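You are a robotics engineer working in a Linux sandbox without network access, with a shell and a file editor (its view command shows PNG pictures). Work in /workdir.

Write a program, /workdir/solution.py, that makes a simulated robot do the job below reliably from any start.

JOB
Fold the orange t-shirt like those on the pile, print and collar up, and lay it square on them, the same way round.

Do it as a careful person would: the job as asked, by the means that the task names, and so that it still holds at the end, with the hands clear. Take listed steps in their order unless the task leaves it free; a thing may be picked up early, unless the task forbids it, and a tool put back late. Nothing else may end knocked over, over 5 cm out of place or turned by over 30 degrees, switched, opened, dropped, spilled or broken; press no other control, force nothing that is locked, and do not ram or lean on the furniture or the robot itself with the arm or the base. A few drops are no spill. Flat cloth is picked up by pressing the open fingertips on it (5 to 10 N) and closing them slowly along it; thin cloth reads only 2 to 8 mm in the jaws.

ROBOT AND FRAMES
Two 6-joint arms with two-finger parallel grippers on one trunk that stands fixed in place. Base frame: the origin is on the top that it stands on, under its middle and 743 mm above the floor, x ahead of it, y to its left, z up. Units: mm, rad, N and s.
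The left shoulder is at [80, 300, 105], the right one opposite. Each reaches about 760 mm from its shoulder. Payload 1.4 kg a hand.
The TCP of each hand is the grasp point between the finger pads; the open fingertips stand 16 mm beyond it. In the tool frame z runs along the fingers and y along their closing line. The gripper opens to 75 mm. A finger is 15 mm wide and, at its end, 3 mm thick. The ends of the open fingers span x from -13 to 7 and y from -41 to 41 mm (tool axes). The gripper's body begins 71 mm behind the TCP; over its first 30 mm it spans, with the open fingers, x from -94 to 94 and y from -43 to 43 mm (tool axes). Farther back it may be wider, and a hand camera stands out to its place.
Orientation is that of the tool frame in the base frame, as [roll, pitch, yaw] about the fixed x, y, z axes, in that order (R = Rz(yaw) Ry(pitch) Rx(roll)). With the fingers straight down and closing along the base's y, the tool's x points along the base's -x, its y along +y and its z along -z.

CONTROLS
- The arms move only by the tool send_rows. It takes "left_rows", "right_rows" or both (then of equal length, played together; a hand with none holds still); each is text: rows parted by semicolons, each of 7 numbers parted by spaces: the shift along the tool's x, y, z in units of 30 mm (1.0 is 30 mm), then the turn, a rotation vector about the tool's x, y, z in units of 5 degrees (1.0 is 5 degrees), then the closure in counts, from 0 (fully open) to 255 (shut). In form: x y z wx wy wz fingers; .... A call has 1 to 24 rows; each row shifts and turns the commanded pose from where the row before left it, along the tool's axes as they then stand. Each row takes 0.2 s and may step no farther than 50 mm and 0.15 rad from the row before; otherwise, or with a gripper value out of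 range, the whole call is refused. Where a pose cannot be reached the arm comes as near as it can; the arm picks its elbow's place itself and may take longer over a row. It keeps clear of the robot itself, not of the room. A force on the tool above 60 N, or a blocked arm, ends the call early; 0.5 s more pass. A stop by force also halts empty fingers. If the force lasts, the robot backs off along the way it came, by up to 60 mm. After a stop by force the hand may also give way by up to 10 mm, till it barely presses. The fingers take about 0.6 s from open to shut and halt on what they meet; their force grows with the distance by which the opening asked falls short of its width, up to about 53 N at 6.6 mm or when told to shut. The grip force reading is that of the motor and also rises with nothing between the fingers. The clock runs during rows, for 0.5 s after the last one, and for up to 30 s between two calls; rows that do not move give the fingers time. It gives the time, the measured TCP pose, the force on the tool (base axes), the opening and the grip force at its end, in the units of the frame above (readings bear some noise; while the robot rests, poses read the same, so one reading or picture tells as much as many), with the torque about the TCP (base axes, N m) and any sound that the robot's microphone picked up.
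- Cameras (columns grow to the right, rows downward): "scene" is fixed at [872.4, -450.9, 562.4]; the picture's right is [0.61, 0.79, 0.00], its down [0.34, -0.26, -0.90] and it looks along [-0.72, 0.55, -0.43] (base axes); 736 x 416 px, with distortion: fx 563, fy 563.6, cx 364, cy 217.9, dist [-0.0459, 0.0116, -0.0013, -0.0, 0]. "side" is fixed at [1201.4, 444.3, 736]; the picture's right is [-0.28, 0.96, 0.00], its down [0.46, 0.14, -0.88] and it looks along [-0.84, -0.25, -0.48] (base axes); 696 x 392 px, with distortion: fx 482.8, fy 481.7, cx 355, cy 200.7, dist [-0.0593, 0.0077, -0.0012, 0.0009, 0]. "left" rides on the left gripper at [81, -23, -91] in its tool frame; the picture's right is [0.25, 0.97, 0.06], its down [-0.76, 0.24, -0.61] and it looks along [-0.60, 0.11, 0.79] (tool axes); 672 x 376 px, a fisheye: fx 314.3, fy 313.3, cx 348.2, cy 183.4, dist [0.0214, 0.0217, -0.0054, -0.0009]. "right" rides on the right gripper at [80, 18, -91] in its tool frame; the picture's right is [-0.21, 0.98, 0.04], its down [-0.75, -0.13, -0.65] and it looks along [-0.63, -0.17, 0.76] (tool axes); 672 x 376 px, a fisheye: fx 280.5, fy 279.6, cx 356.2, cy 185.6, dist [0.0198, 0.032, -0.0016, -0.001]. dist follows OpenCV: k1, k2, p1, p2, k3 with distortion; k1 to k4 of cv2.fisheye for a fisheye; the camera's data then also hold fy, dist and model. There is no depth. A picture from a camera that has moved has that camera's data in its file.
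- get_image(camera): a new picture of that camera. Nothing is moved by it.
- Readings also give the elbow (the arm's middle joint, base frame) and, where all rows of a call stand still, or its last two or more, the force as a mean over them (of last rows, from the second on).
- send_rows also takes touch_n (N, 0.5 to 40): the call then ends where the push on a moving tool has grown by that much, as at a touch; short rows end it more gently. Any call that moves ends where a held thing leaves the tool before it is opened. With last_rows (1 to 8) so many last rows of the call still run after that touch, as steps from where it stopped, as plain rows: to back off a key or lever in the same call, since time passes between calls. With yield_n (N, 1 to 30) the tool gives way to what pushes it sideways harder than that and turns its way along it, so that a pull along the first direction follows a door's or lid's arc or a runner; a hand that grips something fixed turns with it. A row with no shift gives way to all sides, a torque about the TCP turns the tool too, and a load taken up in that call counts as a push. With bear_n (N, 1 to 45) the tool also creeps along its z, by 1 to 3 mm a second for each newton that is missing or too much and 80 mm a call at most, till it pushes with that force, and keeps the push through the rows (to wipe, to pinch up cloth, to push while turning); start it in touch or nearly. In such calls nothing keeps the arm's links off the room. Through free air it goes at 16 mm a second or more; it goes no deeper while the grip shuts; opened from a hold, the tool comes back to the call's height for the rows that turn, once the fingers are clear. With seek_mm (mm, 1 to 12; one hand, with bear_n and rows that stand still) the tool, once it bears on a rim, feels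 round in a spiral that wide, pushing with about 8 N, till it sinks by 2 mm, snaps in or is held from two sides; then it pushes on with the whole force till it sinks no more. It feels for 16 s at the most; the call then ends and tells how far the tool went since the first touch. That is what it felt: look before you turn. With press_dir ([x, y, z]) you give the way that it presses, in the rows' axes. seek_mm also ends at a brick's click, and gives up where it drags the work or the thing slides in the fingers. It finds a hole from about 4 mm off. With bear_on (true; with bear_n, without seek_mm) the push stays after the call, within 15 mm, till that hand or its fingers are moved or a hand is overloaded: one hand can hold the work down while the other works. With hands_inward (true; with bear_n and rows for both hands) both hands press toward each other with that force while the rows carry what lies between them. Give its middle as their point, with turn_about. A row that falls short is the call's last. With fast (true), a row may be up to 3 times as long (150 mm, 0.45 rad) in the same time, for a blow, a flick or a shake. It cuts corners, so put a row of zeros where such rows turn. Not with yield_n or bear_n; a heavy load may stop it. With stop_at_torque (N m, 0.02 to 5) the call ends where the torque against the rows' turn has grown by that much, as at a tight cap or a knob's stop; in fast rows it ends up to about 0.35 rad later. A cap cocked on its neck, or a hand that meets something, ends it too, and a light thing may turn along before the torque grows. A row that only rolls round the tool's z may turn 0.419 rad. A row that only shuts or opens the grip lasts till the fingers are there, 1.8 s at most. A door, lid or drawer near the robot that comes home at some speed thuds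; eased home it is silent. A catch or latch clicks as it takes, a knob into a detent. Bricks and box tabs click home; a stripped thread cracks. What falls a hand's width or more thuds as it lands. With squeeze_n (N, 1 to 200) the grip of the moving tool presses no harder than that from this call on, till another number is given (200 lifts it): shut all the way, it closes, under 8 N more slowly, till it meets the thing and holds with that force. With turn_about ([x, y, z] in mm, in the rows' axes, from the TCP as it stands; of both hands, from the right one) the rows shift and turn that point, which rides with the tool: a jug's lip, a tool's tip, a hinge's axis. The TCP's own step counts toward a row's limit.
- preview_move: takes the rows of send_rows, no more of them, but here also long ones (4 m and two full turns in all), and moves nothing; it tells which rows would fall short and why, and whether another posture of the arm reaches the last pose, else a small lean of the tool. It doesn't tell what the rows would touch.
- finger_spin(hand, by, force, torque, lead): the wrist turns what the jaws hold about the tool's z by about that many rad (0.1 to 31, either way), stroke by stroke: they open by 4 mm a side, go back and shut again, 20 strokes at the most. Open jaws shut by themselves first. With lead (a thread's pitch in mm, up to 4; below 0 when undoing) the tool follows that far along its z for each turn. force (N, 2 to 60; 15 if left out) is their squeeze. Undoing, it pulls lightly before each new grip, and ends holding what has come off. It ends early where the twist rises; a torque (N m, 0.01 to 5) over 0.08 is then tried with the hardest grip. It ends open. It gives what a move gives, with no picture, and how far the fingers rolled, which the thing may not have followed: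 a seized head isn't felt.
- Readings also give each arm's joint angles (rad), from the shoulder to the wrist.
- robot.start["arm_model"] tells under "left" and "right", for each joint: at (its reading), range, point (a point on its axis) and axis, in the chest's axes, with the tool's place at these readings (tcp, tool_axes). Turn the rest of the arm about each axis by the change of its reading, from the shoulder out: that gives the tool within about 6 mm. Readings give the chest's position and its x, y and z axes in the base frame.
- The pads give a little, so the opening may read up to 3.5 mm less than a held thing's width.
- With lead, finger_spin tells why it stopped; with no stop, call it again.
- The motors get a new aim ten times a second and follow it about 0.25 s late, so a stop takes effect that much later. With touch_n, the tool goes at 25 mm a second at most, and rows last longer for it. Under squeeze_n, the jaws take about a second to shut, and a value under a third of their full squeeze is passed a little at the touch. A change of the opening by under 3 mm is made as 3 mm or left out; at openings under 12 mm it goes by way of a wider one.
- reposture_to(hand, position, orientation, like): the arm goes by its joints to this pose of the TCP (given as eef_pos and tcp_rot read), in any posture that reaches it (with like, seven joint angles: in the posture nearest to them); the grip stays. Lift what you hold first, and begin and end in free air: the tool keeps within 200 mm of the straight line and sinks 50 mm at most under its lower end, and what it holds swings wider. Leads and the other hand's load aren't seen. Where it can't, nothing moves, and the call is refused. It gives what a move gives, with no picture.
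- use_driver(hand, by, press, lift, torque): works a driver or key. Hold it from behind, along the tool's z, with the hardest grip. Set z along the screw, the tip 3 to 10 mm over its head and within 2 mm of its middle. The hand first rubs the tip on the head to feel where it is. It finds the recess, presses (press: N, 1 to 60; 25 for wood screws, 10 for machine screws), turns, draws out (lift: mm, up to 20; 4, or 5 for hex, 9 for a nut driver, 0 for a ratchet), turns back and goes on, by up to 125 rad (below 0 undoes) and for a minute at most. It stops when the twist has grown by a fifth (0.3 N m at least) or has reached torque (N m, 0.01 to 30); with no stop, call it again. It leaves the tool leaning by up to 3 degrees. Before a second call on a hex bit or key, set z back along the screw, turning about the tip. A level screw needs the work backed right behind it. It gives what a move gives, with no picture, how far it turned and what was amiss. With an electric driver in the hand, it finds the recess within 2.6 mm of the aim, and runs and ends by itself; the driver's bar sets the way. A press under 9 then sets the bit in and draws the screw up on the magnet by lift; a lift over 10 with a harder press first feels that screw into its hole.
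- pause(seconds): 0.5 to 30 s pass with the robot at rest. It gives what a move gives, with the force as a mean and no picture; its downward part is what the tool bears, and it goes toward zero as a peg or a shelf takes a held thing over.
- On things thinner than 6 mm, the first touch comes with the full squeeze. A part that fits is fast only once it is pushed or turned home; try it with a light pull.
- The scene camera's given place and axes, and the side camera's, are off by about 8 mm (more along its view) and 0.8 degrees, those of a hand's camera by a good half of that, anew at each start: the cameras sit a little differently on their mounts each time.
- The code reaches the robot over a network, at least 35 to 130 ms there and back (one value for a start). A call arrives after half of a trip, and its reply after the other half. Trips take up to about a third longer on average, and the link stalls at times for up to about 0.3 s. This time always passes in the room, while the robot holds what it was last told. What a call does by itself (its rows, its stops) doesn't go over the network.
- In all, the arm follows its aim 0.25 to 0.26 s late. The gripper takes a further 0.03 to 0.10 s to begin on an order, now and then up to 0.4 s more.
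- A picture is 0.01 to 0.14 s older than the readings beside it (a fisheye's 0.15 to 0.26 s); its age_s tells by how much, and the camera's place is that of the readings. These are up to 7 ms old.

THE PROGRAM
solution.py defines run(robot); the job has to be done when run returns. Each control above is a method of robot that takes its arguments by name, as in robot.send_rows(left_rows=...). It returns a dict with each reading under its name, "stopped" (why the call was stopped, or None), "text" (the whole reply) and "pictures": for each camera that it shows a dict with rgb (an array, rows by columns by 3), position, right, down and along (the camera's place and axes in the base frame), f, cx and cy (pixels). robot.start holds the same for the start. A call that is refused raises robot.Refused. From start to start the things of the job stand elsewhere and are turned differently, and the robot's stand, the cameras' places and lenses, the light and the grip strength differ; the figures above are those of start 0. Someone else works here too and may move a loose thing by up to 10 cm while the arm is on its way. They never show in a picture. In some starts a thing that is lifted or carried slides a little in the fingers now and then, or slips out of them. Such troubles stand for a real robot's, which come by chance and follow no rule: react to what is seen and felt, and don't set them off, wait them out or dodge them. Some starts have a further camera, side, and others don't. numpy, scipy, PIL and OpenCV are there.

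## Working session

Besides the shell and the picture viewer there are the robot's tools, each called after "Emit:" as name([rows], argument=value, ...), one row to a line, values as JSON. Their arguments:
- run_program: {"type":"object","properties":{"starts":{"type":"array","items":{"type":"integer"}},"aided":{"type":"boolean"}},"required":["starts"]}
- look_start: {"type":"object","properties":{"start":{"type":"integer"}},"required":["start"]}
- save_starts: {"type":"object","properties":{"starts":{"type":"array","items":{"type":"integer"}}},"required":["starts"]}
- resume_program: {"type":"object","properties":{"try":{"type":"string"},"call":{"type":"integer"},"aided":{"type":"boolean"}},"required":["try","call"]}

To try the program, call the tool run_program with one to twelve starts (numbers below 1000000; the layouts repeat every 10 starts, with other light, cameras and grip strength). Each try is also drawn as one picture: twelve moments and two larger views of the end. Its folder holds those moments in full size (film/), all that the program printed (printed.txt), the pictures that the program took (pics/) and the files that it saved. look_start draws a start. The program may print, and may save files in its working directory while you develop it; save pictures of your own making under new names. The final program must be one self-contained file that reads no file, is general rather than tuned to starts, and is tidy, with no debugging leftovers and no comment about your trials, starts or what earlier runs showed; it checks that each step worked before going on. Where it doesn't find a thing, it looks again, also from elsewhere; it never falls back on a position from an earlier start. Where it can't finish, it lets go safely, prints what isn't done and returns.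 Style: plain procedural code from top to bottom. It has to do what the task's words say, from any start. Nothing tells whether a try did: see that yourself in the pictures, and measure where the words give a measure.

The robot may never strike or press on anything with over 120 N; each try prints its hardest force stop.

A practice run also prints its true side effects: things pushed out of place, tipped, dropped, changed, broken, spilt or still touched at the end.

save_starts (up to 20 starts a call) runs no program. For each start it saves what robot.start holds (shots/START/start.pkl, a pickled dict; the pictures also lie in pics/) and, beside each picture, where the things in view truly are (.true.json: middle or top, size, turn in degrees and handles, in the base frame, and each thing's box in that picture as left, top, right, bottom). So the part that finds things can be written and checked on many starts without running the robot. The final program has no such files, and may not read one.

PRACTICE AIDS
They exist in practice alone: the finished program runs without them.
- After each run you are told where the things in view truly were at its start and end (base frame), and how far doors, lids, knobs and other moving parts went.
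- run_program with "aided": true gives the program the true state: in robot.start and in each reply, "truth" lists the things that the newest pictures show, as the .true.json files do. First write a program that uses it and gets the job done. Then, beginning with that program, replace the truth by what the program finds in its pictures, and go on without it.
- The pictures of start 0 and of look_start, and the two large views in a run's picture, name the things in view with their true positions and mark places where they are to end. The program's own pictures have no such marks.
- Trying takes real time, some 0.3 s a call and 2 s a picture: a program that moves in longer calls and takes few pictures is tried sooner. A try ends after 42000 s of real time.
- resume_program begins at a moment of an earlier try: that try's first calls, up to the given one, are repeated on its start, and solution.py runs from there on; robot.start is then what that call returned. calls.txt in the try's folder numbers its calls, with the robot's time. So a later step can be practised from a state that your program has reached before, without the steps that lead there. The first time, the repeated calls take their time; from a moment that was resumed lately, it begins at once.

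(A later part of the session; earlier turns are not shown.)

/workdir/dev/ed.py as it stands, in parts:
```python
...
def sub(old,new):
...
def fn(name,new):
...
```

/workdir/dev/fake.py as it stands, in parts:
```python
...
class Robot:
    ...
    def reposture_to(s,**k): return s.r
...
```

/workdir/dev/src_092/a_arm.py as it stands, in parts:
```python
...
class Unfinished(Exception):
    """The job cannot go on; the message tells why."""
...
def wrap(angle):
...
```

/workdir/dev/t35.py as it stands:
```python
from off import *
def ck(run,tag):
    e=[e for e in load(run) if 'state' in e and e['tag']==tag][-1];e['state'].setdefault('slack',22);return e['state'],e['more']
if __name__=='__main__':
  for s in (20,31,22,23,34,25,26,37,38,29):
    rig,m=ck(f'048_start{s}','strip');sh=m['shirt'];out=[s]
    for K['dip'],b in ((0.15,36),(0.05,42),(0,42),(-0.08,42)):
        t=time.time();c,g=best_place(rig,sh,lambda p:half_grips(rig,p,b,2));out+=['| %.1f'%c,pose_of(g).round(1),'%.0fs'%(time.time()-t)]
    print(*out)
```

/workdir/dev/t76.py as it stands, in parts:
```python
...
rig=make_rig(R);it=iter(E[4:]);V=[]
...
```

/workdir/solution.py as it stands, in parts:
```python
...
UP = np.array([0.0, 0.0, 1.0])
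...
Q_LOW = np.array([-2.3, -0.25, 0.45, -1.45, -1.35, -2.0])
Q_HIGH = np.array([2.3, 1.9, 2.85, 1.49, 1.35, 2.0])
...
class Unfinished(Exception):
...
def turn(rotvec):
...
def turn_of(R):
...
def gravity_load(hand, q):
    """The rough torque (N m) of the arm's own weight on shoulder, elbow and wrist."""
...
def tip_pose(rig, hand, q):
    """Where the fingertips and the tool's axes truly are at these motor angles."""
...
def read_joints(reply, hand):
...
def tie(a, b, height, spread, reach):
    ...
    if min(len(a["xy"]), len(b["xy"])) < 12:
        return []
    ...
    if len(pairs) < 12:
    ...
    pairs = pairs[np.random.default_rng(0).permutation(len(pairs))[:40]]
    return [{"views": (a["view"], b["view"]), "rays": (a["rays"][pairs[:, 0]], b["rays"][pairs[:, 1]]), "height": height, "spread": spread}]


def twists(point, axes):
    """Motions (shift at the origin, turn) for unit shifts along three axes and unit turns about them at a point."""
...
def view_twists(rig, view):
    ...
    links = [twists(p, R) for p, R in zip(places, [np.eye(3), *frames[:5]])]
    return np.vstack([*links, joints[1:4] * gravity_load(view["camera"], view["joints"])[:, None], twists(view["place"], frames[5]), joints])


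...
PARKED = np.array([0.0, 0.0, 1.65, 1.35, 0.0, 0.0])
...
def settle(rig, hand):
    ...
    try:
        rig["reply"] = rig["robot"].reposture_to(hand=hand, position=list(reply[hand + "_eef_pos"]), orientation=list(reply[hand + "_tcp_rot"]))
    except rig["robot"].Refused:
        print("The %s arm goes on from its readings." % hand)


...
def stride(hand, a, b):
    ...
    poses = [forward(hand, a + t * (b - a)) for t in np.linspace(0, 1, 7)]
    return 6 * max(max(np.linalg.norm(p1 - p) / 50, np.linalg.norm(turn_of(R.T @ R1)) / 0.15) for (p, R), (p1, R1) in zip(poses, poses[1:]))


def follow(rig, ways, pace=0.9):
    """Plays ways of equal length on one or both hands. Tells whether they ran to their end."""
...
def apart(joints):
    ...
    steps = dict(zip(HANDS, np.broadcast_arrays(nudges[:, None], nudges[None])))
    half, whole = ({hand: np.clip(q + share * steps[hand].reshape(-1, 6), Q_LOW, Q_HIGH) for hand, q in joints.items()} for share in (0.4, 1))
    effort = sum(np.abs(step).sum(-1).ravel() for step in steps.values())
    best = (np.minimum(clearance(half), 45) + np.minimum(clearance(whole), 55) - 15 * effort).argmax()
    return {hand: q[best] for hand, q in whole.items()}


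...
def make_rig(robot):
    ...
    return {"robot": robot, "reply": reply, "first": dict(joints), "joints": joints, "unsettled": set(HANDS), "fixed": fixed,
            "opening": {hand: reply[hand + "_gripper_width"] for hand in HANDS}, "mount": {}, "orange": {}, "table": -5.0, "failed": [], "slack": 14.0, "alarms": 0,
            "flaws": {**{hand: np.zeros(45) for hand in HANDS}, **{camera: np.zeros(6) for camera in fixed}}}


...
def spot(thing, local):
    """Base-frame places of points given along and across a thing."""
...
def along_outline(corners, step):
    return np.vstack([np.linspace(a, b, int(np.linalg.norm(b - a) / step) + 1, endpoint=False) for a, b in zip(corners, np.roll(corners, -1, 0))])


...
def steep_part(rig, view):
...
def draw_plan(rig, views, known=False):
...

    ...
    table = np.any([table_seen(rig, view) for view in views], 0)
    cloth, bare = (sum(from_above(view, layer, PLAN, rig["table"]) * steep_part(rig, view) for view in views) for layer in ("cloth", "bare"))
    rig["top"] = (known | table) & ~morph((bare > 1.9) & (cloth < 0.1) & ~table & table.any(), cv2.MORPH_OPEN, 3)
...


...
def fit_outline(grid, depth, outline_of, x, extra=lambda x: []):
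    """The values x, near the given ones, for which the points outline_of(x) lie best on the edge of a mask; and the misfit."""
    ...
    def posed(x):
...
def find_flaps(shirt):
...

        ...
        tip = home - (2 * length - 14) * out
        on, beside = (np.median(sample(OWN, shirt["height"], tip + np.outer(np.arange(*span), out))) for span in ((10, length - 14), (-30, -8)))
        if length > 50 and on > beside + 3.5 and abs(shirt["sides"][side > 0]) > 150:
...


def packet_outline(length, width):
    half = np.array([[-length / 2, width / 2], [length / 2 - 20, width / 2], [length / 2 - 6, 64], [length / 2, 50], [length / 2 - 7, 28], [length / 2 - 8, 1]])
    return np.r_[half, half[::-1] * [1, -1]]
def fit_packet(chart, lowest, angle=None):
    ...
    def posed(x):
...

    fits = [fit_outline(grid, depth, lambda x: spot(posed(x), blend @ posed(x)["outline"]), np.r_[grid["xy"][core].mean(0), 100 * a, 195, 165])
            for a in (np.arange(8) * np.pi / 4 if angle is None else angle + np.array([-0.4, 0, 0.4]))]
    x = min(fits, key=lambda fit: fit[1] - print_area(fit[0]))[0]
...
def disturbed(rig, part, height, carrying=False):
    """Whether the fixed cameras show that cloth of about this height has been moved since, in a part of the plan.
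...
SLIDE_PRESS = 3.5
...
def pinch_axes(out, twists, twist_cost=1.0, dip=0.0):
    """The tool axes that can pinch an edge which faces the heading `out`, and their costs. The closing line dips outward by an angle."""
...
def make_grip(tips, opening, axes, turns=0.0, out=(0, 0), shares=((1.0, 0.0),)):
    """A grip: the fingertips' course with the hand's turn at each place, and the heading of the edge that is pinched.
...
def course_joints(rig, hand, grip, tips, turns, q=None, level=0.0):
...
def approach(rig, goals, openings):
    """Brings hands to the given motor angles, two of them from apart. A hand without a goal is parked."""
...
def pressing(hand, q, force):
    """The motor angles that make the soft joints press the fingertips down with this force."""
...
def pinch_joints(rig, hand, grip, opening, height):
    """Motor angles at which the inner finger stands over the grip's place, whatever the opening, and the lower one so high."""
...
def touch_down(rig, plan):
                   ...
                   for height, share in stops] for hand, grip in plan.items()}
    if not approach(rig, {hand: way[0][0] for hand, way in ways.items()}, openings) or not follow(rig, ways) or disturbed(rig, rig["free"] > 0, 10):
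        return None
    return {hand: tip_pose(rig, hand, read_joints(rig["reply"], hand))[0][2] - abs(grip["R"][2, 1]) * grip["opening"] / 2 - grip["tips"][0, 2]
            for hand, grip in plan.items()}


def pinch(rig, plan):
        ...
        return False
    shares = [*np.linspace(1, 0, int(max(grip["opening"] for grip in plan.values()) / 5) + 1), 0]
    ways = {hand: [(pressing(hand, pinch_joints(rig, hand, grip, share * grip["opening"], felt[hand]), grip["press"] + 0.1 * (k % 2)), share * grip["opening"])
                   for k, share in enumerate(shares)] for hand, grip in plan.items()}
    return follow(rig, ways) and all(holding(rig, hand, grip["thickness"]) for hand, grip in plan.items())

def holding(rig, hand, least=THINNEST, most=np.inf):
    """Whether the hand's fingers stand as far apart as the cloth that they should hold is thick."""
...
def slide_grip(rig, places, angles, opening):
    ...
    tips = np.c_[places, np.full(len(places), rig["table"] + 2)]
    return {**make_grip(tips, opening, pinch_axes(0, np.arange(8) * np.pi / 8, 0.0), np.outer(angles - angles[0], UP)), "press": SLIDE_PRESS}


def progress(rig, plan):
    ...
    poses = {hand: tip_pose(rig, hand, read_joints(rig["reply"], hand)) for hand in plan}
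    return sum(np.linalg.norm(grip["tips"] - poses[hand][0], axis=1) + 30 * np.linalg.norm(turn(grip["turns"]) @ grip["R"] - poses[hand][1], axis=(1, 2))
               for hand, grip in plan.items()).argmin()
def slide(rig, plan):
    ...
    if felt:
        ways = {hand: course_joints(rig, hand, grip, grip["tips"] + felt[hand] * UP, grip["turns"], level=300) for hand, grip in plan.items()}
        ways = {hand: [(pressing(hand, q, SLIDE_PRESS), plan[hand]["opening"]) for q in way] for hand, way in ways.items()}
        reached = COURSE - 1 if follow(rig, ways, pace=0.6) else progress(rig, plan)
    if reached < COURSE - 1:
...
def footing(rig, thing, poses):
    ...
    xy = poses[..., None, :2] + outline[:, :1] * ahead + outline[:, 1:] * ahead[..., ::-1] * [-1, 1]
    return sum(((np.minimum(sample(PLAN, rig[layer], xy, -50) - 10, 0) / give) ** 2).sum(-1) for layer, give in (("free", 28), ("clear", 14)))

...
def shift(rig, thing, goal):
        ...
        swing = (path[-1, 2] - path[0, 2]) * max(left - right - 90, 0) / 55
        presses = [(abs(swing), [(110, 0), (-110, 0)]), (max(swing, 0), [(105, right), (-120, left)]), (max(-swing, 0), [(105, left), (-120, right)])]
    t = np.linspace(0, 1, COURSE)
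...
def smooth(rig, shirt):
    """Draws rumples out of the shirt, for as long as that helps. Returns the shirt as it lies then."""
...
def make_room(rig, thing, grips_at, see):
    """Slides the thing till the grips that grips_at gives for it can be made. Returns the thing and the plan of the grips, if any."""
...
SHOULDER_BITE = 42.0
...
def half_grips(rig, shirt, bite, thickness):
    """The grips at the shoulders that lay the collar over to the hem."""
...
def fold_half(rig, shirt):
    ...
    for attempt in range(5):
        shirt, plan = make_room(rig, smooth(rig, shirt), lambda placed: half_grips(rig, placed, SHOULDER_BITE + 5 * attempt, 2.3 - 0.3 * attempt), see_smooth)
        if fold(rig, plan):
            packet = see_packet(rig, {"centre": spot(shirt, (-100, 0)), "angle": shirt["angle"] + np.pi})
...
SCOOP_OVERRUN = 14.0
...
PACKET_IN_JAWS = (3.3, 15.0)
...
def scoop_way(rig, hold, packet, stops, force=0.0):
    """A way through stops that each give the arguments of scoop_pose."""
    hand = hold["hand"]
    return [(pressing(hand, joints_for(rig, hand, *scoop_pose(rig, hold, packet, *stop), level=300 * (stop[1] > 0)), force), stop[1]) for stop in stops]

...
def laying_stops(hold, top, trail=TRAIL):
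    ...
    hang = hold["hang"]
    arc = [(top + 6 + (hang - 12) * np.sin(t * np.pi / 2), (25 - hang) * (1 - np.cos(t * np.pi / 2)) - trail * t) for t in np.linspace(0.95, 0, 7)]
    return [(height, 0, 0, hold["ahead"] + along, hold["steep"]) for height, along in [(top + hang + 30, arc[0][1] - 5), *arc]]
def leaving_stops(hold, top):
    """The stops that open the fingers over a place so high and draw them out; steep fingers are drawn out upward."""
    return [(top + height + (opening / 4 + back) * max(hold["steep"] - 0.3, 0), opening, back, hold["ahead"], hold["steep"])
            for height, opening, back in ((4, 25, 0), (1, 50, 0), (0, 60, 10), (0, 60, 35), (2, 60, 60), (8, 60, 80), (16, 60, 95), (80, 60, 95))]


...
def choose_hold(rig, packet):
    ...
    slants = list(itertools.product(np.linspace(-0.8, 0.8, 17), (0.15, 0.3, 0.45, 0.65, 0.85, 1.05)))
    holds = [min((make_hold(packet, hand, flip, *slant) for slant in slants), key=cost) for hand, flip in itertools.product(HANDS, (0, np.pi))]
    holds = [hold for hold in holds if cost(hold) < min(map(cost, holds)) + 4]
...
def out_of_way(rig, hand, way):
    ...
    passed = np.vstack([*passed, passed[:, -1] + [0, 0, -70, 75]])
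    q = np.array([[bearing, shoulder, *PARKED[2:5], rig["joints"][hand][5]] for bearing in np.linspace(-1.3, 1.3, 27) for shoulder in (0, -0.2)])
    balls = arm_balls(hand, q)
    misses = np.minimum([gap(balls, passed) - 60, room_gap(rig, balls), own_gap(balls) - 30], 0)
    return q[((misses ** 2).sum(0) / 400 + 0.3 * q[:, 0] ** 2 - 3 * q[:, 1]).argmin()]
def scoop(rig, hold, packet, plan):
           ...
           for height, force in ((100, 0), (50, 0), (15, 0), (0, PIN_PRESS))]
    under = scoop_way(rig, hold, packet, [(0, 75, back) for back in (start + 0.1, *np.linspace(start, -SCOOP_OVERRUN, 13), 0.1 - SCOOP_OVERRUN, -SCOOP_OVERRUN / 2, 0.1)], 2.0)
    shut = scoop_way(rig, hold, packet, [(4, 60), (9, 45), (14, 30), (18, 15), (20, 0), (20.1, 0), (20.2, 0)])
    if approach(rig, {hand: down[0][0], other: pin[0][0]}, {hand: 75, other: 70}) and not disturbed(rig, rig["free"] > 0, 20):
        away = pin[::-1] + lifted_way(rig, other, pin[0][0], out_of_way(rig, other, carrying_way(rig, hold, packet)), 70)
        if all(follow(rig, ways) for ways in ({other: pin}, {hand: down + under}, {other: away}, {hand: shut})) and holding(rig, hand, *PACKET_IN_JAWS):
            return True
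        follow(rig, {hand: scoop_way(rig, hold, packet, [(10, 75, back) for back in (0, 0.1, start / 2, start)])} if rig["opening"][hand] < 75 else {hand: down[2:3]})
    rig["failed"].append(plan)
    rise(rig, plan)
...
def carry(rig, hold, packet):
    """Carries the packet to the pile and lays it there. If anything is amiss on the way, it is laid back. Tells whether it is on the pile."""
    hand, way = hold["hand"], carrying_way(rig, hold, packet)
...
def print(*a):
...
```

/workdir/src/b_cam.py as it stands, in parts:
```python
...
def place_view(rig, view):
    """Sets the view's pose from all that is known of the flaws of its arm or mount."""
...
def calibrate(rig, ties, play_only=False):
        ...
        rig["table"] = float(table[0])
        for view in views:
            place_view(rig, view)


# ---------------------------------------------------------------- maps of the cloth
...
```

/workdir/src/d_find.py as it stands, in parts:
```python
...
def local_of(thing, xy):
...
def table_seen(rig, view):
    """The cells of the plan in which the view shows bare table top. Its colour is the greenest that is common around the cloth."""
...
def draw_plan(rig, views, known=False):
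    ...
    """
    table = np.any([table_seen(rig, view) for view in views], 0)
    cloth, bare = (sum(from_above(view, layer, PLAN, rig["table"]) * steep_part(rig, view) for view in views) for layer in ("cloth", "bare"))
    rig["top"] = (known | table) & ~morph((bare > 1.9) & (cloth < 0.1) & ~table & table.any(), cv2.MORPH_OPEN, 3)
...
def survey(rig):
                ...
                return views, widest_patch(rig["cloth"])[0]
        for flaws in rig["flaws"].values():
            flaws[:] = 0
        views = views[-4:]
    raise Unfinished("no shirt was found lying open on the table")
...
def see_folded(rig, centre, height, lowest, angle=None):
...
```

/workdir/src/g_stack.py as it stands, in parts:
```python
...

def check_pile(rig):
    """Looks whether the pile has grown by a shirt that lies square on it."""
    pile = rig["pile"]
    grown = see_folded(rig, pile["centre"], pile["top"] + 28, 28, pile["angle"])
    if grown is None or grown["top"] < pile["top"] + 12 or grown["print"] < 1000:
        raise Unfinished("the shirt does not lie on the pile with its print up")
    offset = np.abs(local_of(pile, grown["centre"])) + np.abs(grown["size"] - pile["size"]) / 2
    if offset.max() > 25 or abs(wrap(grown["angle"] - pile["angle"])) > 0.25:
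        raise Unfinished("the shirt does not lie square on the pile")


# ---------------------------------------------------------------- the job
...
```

```bash
cd /workdir/dev; cat > p98.py <<'EOF'
from ed import *
sub('''    table = np.any([table_seen(rig, view) for view in views], 0)
''','''    for view in views:
        place_view(rig, view)
    table = np.any([table_seen(rig, view) for view in views], 0)
''')
sub('''        for flaws in rig["flaws"].values():
            flaws[:] = 0
''','''        for flaws in [*rig["flaws"].values(), *(view["play"] for view in views)]:
            flaws[:] = 0
''')
fn('check_pile','''
def check_pile(rig):
    """Looks whether the pile has grown by a shirt that lies square on it, with its print over the one below."""
    pile = rig["pile"]
    grown = see_folded(rig, pile["centre"], pile["top"] + 28, 28, pile["angle"])
    if grown is None or grown["top"] < pile["top"] + 12 or grown["print"] < 1000:
        raise Unfinished("the shirt does not lie on the pile with its print up")
    offset = local_of(pile, grown["print_middle"]) - local_of(pile, pile["print_middle"]) - PRINT_SHIFT
    if np.abs(offset).max() > 25 or abs(wrap(grown["angle"] - pile["angle"])) > 0.25:
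        raise Unfinished("the shirt does not lie square on the pile")
'''.replace(' - PRINT_SHIFT',''))
EOF
python p98.py; python t76.py | cut -c1-60; cat ../src/a_arm.py; awk 'length>140{print FILENAME":"FNR": "length}' ../src/*.py | tr '\n' ' '
```

```text
plan 0 [(None, 0, 0.0), (None, 0, 0.0), (None, 0, 0.0), (Non
plan 0 [(None, 0, 0.0), (None, 0, 0.0), (None, 0, 0.0), (Non
plan 0 [(11, 0, 0.5), (14, 0, 1.1), (17, 0, 0.0), (20, 0, 0.
plan 0 [(73, 0, 0.7), (76, 0, 0.8), (79, 0, 0.8), (82, 0, 0.
0 [305.17  95.79] [305.17  95.79] -1.7078202884304376 -1.707
"""Folds the t-shirt that lies on the table and lays it on the pile of folded ones.

Lengths are in mm and angles in rad, in the base frame. The dict `rig` carries the robot and all that is known so far.
"""
import itertools
import re

import cv2
import numpy as np
from scipy import ndimage
from scipy.optimize import least_squares
from scipy.spatial import ConvexHull
from scipy.spatial.transform import Rotation

HANDS = ("left", "right")
OTHER = {"left": "right", "right": "left"}
UP = np.array([0.0, 0.0, 1.0])

# The arms: each joint's place in the link before it, its axis, and the range that is used.
BASE = {"left": np.array([60.0, 300.0]), "right": np.array([60.0, -300.0])}
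LINKS = np.array([[0, 0, 104.9], [20, 0, 0], [0, 0, 264], [-60.07, 0, 244.94], [0, 0, 74.1], [0, 0, 0]], float)
AXES = np.eye(3)[[2, 1, 1, 1, 0, 2]]
TCP = np.array([44.0, 0.0, 166.2])
TIP = np.array([-2.0, 0.0, 16.0])
Q_LOW = np.array([-2.3, -0.25, 0.45, -1.45, -1.35, -2.0])
Q_HIGH = np.array([2.3, 1.9, 2.85, 1.49, 1.35, 2.0])
STIFFNESS = np.array([80.0, 80.0, 80.0, 10.0, 10.0, 10.0]) * 1000
LINK_WEIGHTS = np.array([12.0, 9.0, 15.0])


class Unfinished(Exception):
    """The job cannot go on; the message tells why."""


# ---------------------------------------------------------------- geometry and kinematics

def unit(v):
    return np.asarray(v, float) / (np.linalg.norm(v) + 1e-12)


def heading(angle):
    return np.array([np.cos(angle), np.sin(angle)])


def left_of(v):
    return np.array([-v[1], v[0]])


def angle_of(v):
    return np.arctan2(v[1], v[0])


def wrap(angle):
    return (angle + np.pi) % (2 * np.pi) - np.pi


def turn(rotvec):
    rotvec = np.asarray(rotvec, float)
    if rotvec.ndim == 1:
        return cv2.Rodrigues(rotvec)[0]
    return Rotation.from_rotvec(rotvec.reshape(-1, 3)).as_matrix().reshape(*rotvec.shape, 3)


def turn_of(R):
    return Rotation.from_matrix(R).as_rotvec()


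def link_frames(hand, q, flaws=None):
    """Places and axes of the six links. flaws: a shift and a tilt for each joint, and the give of three under load."""
    if flaws is not None:
        q = q + np.r_[0, flaws[36:39] * gravity_load(hand, q), 0, 0]
    p, R = np.zeros_like(q[..., :3]) + [*BASE[hand], 0.0], np.eye(3)
    places, frames = [], []
    for j in range(6):
        p = p + R @ (LINKS[j] if flaws is None else LINKS[j] + flaws[6 * j:6 * j + 3])
        if flaws is not None:
            R = R @ turn(flaws[6 * j + 3:6 * j + 6])
        R = R @ turn(AXES[j] * q[..., j, None])
        places.append(p)
        frames.append(R)
    return np.array(places), np.array(frames)


def gravity_load(hand, q):
    """The rough torque (N m) of the arm's own weight on shoulder, elbow and wrist."""
    places, frames = link_frames(hand, q)
    out = np.r_[places[1:4], [places[4] + 30 * frames[5][:, 2]]] @ frames[0][:, 0]
    middles = np.array([(out[0] + out[1]) / 2, (out[1] + out[2]) / 2, out[3]])
    return np.array([LINK_WEIGHTS[j:] @ (middles[j:] - out[j]) for j in range(3)]) / 1000


def forward(hand, q, flaws=None):
    """The TCP's place and the tool's axes."""
    places, frames = link_frames(hand, q, flaws)
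    return places[5] + frames[5] @ TCP, frames[5]


def inverse(hand, tip, R):
    """Joint angles of the flawless arm for places of the fingertips and tool axes. Out of reach, they leave their ranges."""
    x, y, z = np.moveaxis(tip - R @ (TCP + TIP) - [*BASE[hand], LINKS[0, 2]], -1, 0)
    bearing = np.arctan2(y, x)
    local = turn(-UP * bearing[..., None]) @ R
    pitch = np.arctan2(local[..., 0, 2], local[..., 2, 2]) % (2 * np.pi)
    upper, fore = LINKS[2, 2], np.hypot(LINKS[3, 0], LINKS[3, 2])
    a, b = np.hypot(x, y) - LINKS[1, 0] - LINKS[4, 2] * np.sin(pitch), z - LINKS[4, 2] * np.cos(pitch)
    span = np.clip(np.hypot(a, b), 136.0, 513.3)
    bend = np.arccos((span ** 2 - upper ** 2 - fore ** 2) / (2 * upper * fore))
    shoulder = np.arctan2(a, b) - np.arctan2(fore * np.sin(bend), upper + fore * np.cos(bend))
    elbow = bend - np.arctan2(LINKS[3, 0], LINKS[3, 2])
    return np.stack([bearing, shoulder, elbow + (span - np.hypot(a, b)) / 120, pitch - shoulder - elbow,
                     -np.arcsin(np.clip(local[..., 1, 2], -1, 1)), np.arctan2(local[..., 1, 0], local[..., 1, 1])], -1)


def overreach(q, margin=0.0):
    """By how much the joints leave their ranges."""
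    return np.linalg.norm(q - np.clip(q, Q_LOW + margin, Q_HIGH - margin), axis=-1)


def nearest_possible(hand, tip, q):
    """Joint angles near these, but within their ranges, that put the fingertips about there."""
    for _ in range(5):
        outward = np.maximum(Q_LOW[2] - q[..., 2:3], 0) * [0, 0, 0, 1.35, 0, 0]
        q = inverse(hand, tip, forward(hand, np.clip(q, Q_LOW, Q_HIGH) - outward)[1])
    return np.clip(q, Q_LOW, Q_HIGH)


def tip_pose(rig, hand, q):
    """Where the fingertips and the tool's axes truly are at these motor angles."""
    p, R = forward(hand, q, rig["flaws"][hand])
    return p + R @ TIP, R


def joints_for(rig, hand, tip, R, guess=None, level=0.0):
    """Motor angles that truly put the fingertips there, with the tool as near to R as the arm allows.

    level weighs how strictly the slope of the closing line is kept.
    """
    q = np.clip(inverse(hand, tip, R) if guess is None else guess, Q_LOW, Q_HIGH)
    for _ in range(25):
        places, frames = link_frames(hand, q, rig["flaws"][hand])
        here, axes = places[5] + frames[5] @ (TCP + TIP), np.einsum("jab,jb->ja", frames, AXES)
        miss = np.r_[tip - here, 15 * turn_of(R @ frames[5].T), level * (R[2, 1] - frames[5][2, 1])]
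        slopes = np.c_[np.cross(axes, here - places), 15 * axes, level * np.cross(axes, frames[5][:, 1])[:, 2]].T
        step, free = np.zeros(6), np.ones(6, bool)
        while free.any():
            part = slopes[:, free]
            step[free] = np.linalg.solve(part.T @ part + 30 * np.eye(free.sum()), part.T @ (miss - slopes[:, ~free] @ step[~free]))
            beyond = np.maximum(Q_LOW - q - step, q + step - Q_HIGH) * free
            if beyond.max() <= 1e-9:
                break
            j = beyond.argmax()
            step[j], free[j] = np.clip(q[j] + step[j], Q_LOW[j], Q_HIGH[j]) - q[j], False
        q = q + step * min(1.0, 0.3 / (np.abs(step).max() + 1e-12))
        if np.abs(step).max() < 1e-3:
            break
    return q


# Balls that cover an arm, from its foot to the fingertips: link, place in it, radius.
ARM_BALLS = np.array([[link, x, side * y, z, radius] for link, x, y, z, radius in (
    (0, 0, 0, -60, 45), (1, 0, 0, 0, 45), (1, 0, 0, 60, 42), (1, 0, 0, 120, 41), (1, -5, 0, 200, 50), (1, -5, 0, 264, 57),
    (2, -55, 0, 15, 70), (2, -60, 0, 80, 45), (2, -60, 0, 135, 37), (2, -58, 0, 195, 38),
    (2, -60, 0, 242, 48), (3, -5, 0, 18, 47), (3, -66, 0, 54, 32), (3, -70, 0, 85, 29), (3, -82, 19, 78, 14), (4, 0, 0, 0, 35),
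    (5, 0, 0, 50, 38), (5, 133, 18, 57, 13), (5, -42, 39, 106, 13), (5, 37, 48, 108, 13), (5, -5, 32, 112, 21),
    (5, 25, 32, 145, 11), (5, 43, 29, 175, 8)) for side in ((1, -1) if y else (1,))], float)
UPPER_ARM, FROM_ELBOW, FROM_WRIST, WRIST_AND_PALM, HAND = slice(0, 4), slice(6, None), slice(10, None), slice(10, -4), slice(17, None)
MAST_BALLS = np.array([[0, 0, 28, 54]] + [[-0.2 * z, 0, z, 26 + 0.03 * z] for z in range(70, 700, 45)], float)
STAND_BALLS = np.r_[MAST_BALLS, [[60, y, 15, 45] for y in (-365, -235, 235, 365)]]


def arm_balls(hand, q):
    """Balls (x, y, z, radius) that cover the arm."""
    places, frames = link_frames(hand, q)
    links = ARM_BALLS[:, 0].astype(int)
    centres = np.moveaxis(places[links], 0, -2) + np.einsum("n...ab,nb->...na", frames[links], ARM_BALLS[:, 1:4])
    return np.concatenate([centres, np.zeros_like(centres[..., :1]) + ARM_BALLS[:, 4:]], -1)


def gap(a, b):
    """The least distance between two sets of balls."""
    a, b = a[..., :, None, :], b[..., None, :, :]
    return (np.sqrt(sum((a[..., k] - b[..., k]) ** 2 for k in range(3))) - a[..., 3] - b[..., 3]).min((-1, -2))


def own_gap(balls):
    """The least gap of an arm to the robot's stand, and of its hand to its own upper arm."""
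    return np.minimum(gap(balls[..., FROM_ELBOW, :], STAND_BALLS), gap(balls[..., HAND, :], balls[..., UPPER_ARM, :]))


def clearance(joints):
    """The least gap between any parts of the robot."""
    balls = [arm_balls(hand, q) for hand, q in joints.items()]
    return np.minimum(gap(*balls), np.minimum(*map(own_gap, balls)))


def read_joints(reply, hand):
    angles = reply[hand + "_joint angles"]
    sign = -1.0 if hand == "left" else 1.0
    return np.array([sign * angles[0], angles[1], angles[3], angles[4], sign * (angles[5] - np.pi / 2), sign * angles[6]])


def read_pose(reply, hand):
    return np.array(reply[hand + "_eef_pos"], float), Rotation.from_euler("xyz", reply[hand + "_tcp_rot"]).as_matrix()
../src/b_cam.py:189: 141 ../src/c_move.py:15: 144 ../src/c_move.py:127: 142 ../src/c_move.py:191: 164 ../src/d_find.py:49: 146 ../src/d_find.py:95: 141 ../src/d_find.py:230: 144 ../src/d_find.py:237: 160 ../src/d_find.py:271: 143 ../src/e_grip.py:151: 148 ../src/e_grip.py:153: 142 ../src/e_grip.py:163: 159 ../src/e_grip.py:197: 141 ../src/e_grip.py:203: 153 ../src/e_grip.py:211: 142 ../src/f_fold.py:10: 142 ../src/f_fold.py:68: 150 ../src/f_fold.py:241: 158 ../src/g_stack.py:28: 152 ../src/g_stack.py:40: 147 ../src/g_stack.py:47: 146 ../src/g_stack.py:74: 143 ../src/g_stack.py:104: 145 ../src/g_stack.py:116: 175 ../src/g_stack.py:120: 152 ../src/g_stack.py:122: 166 ../src/g_stack.py:188: 142 
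```

```bash
cd /workdir/dev; cp -r ../src src_095; cat > p99.py <<'EOF'
from ed import *
def brk(a,b,ind): sub(a+' '+b,a+'\n'+' '*ind+b)
sub('''    return [{"views": (a["view"], b["view"]), "rays": (a["rays"][pairs[:, 0]], b["rays"][pairs[:, 1]]), "height": height, "spread": spread}]
''','''    rays = a["rays"][pairs[:, 0]], b["rays"][pairs[:, 1]]
    return [{"views": (a["view"], b["view"]), "rays": rays, "height": height, "spread": spread}]
''')
brk('np.linalg.norm(turn_of(R.T @ R1)) / 0.15)','for (p, R), (p1, R1) in',19)
sub('''    half, whole = ({hand: np.clip(q + share * steps[hand].reshape(-1, 6), Q_LOW, Q_HIGH) for hand, q in joints.items()} for share in (0.4, 1))
''','''    half, whole = ({hand: np.clip(q + share * steps[hand].reshape(-1, 6), Q_LOW, Q_HIGH) for hand, q in joints.items()}
                   for share in (0.4, 1))
''')
brk('"mount": {}, "orange": {},','"table": -5.0',12)
sub('''    return np.vstack([np.linspace(a, b, int(np.linalg.norm(b - a) / step) + 1, endpoint=False) for a, b in zip(corners, np.roll(corners, -1, 0))])
''','''    edges = zip(corners, np.roll(corners, -1, 0))
    return np.vstack([np.linspace(a, b, int(np.linalg.norm(b - a) / step) + 1, endpoint=False) for a, b in edges])
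''')
brk('steep_part(rig, view) for view in views)','for layer in ("cloth", "bare"))',19)
brk('[length / 2 - 6, 64],','[length / 2, 50]',21)
sub('''    fits = [fit_outline(grid, depth, lambda x: spot(posed(x), blend @ posed(x)["outline"]), np.r_[grid["xy"][core].mean(0), 100 * a, 195, 165])
''','''    middle = grid["xy"][core].mean(0)
    fits = [fit_outline(grid, depth, lambda x: spot(posed(x), blend @ posed(x)["outline"]), np.r_[middle, 100 * a, 195, 165])
''')
brk('np.outer(np.arange(*span), out)))','for span in ((10',22)
sub('''    if not approach(rig, {hand: way[0][0] for hand, way in ways.items()}, openings) or not follow(rig, ways) or disturbed(rig, rig["free"] > 0, 10):
        return None
    return {hand: tip_pose(rig, hand, read_joints(rig["reply"], hand))[0][2] - abs(grip["R"][2, 1]) * grip["opening"] / 2 - grip["tips"][0, 2]
            for hand, grip in plan.items()}
''','''    down = approach(rig, {hand: way[0][0] for hand, way in ways.items()}, openings) and follow(rig, ways)
    if not down or disturbed(rig, rig["free"] > 0, 10):
        return None
    heights = {hand: tip_pose(rig, hand, read_joints(rig["reply"], hand))[0][2] for hand in plan}
    return {hand: heights[hand] - abs(grip["R"][2, 1]) * grip["opening"] / 2 - grip["tips"][0, 2] for hand, grip in plan.items()}
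''')
sub('''    ways = {hand: [(pressing(hand, pinch_joints(rig, hand, grip, share * grip["opening"], felt[hand]), grip["press"] + 0.1 * (k % 2)), share * grip["opening"])
                   for k, share in enumerate(shares)] for hand, grip in plan.items()}
''','''    ways = {hand: [(pressing(hand, pinch_joints(rig, hand, grip, opening, felt[hand]), grip["press"] + 0.1 * (k % 2)), opening)
                   for k, opening in enumerate(shares * grip["opening"])] for hand, grip in plan.items()}
''')
sub('''shares = [*np.linspace(1, 0, int(max(grip["opening"] for grip in plan.values()) / 5) + 1), 0]''','''shares = np.r_[np.linspace(1, 0, int(max(grip["opening"] for grip in plan.values()) / 5) + 1), 0]''')
sub('''    return {**make_grip(tips, opening, pinch_axes(0, np.arange(8) * np.pi / 8, 0.0), np.outer(angles - angles[0], UP)), "press": SLIDE_PRESS}
''','''    axes = pinch_axes(0, np.arange(8) * np.pi / 8, 0.0)
    return {**make_grip(tips, opening, axes, np.outer(angles - angles[0], UP)), "press": SLIDE_PRESS}
''')
brk('poses[hand][0], axis=1)','+ 30 * np.linalg.norm(turn(',15)
sub('''        ways = {hand: course_joints(rig, hand, grip, grip["tips"] + felt[hand] * UP, grip["turns"], level=300) for hand, grip in plan.items()}
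''','''        ways = {hand: course_joints(rig, hand, grip, grip["tips"] + felt[hand] * UP, grip["turns"], level=300)
                for hand, grip in plan.items()}
''')
brk('/ give) ** 2).sum(-1)','for layer, give in',15)
brk('[(110, 0), (-110, 0)]),','(max(swing, 0)',19)
sub('''        shirt, plan = make_room(rig, smooth(rig, shirt), lambda placed: half_grips(rig, placed, SHOULDER_BITE + 5 * attempt, 2.3 - 0.3 * attempt), see_smooth)
''','''        bite, thickness = SHOULDER_BITE + 5 * attempt, 2.3 - 0.3 * attempt
        shirt, plan = make_room(rig, smooth(rig, shirt), lambda placed: half_grips(rig, placed, bite, thickness), see_smooth)
''')
brk('level=300 * (stop[1] > 0)), force), stop[1])','for stop in stops]',12)
brk('- trail * t)','for t in np.linspace(0.95',11)
sub('''    return [(top + height + (opening / 4 + back) * max(hold["steep"] - 0.3, 0), opening, back, hold["ahead"], hold["steep"])
            for height, opening, back in ((4, 25, 0), (1, 50, 0), (0, 60, 10), (0, 60, 35), (2, 60, 60), (8, 60, 80), (16, 60, 95), (80, 60, 95))]
''','''    steps = (4, 25, 0), (1, 50, 0), (0, 60, 10), (0, 60, 35), (2, 60, 60), (8, 60, 80), (16, 60, 95), (80, 60, 95)
    return [(top + height + (opening / 4 + back) * max(hold["steep"] - 0.3, 0), opening, back, hold["ahead"], hold["steep"])
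            for height, opening, back in steps]
''')
brk('for slant in slants), key=cost)','for hand, flip in',13)
sub('''    q = np.array([[bearing, shoulder, *PARKED[2:5], rig["joints"][hand][5]] for bearing in np.linspace(-1.3, 1.3, 27) for shoulder in (0, -0.2)])
''','''    q = np.array([[bearing, shoulder, *PARKED[2:5], rig["joints"][hand][5]]
                  for bearing in np.linspace(-1.3, 1.3, 27) for shoulder in (0, -0.2)])
''')
sub('''    under = scoop_way(rig, hold, packet, [(0, 75, back) for back in (start + 0.1, *np.linspace(start, -SCOOP_OVERRUN, 13), 0.1 - SCOOP_OVERRUN, -SCOOP_OVERRUN / 2, 0.1)], 2.0)
''','''    backs = start + 0.1, *np.linspace(start, -SCOOP_OVERRUN, 13), 0.1 - SCOOP_OVERRUN, -SCOOP_OVERRUN / 2, 0.1
    under = scoop_way(rig, hold, packet, [(0, 75, back) for back in backs], 2.0)
''')
sub('''        if all(follow(rig, ways) for ways in ({other: pin}, {hand: down + under}, {other: away}, {hand: shut})) and holding(rig, hand, *PACKET_IN_JAWS):
            return True
        follow(rig, {hand: scoop_way(rig, hold, packet, [(10, 75, back) for back in (0, 0.1, start / 2, start)])} if rig["opening"][hand] < 75 else {hand: down[2:3]})
''','''        stages = {other: pin}, {hand: down + under}, {other: away}, {hand: shut}
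        if all(follow(rig, ways) for ways in stages) and holding(rig, hand, *PACKET_IN_JAWS):
            return True
        out = scoop_way(rig, hold, packet, [(10, 75, back) for back in (0, 0.1, start / 2, start)])
        follow(rig, {hand: out if rig["opening"][hand] < 75 else down[2:3]})
''')
sub('''"""Carries the packet to the pile and lays it there. If anything is amiss on the way, it is laid back. Tells whether it is on the pile."""''','''"""Carries the packet to the pile and lays it there, or back if anything is amiss on the way. Tells whether it is on the pile."""''')
EOF
python p99.py; awk 'length>140{print FILENAME":"FNR": "length}' ../src/*.py; python mk.py; python -c "
import ast,builtins,symtable
s=open('/workdir/solution.py').read();ns={};exec(s,ns)
def walk(t):
    for x in t.get_symbols():
        if x.is_global() and x.is_referenced() and x.get_name() not in ns and not hasattr(builtins,x.get_name()): print('undefined',x.get_name(),t.get_name())
    for c in t.get_children(): walk(c)
walk(symtable.symtable(s,'s','exec'))
import re
print('unused',[n for n in ns if not n.startswith('__') and len(re.findall(r'\b'+n+r'\b',s))<2])
"; cp ../solution.py solution_095.py; rm -r src_095; cp -r ../src src_095
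```

```text
../src/b_cam.py:190: 141
../src/c_move.py:15: 144
undefined link top
undefined x top
undefined y top
undefined z top
undefined radius top
undefined side top
unused []
```

```bash
cd /workdir/dev; cat > p100.py <<'EOF'
from ed import *
sub('''    return np.vstack([*links, joints[1:4] * gravity_load(view["camera"], view["joints"])[:, None], twists(view["place"], frames[5]), joints])
''','''    sags = joints[1:4] * gravity_load(view["camera"], view["joints"])[:, None]
    return np.vstack([*links, sags, twists(view["place"], frames[5]), joints])
''')
sub('''    try:
        rig["reply"] = rig["robot"].reposture_to(hand=hand, position=list(reply[hand + "_eef_pos"]), orientation=list(reply[hand + "_tcp_rot"]))
''','''    position, orientation = list(reply[hand + "_eef_pos"]), list(reply[hand + "_tcp_rot"])
    try:
        rig["reply"] = rig["robot"].reposture_to(hand=hand, position=position, orientation=orientation)
''')
EOF
python p100.py; awk 'length>140{print FILENAME":"FNR": "length}' ../src/*.py; python t76.py | tail -1; python mk.py; cp ../solution.py solution_095.py; rm -r src_095; cp -r ../src src_095; wc ../solution.py
```

```text
0 [305.17  95.79] [305.17  95.79] -1.7078202884304376 -1.7078202884304376
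 1807 12295 92146 ../solution.py
```

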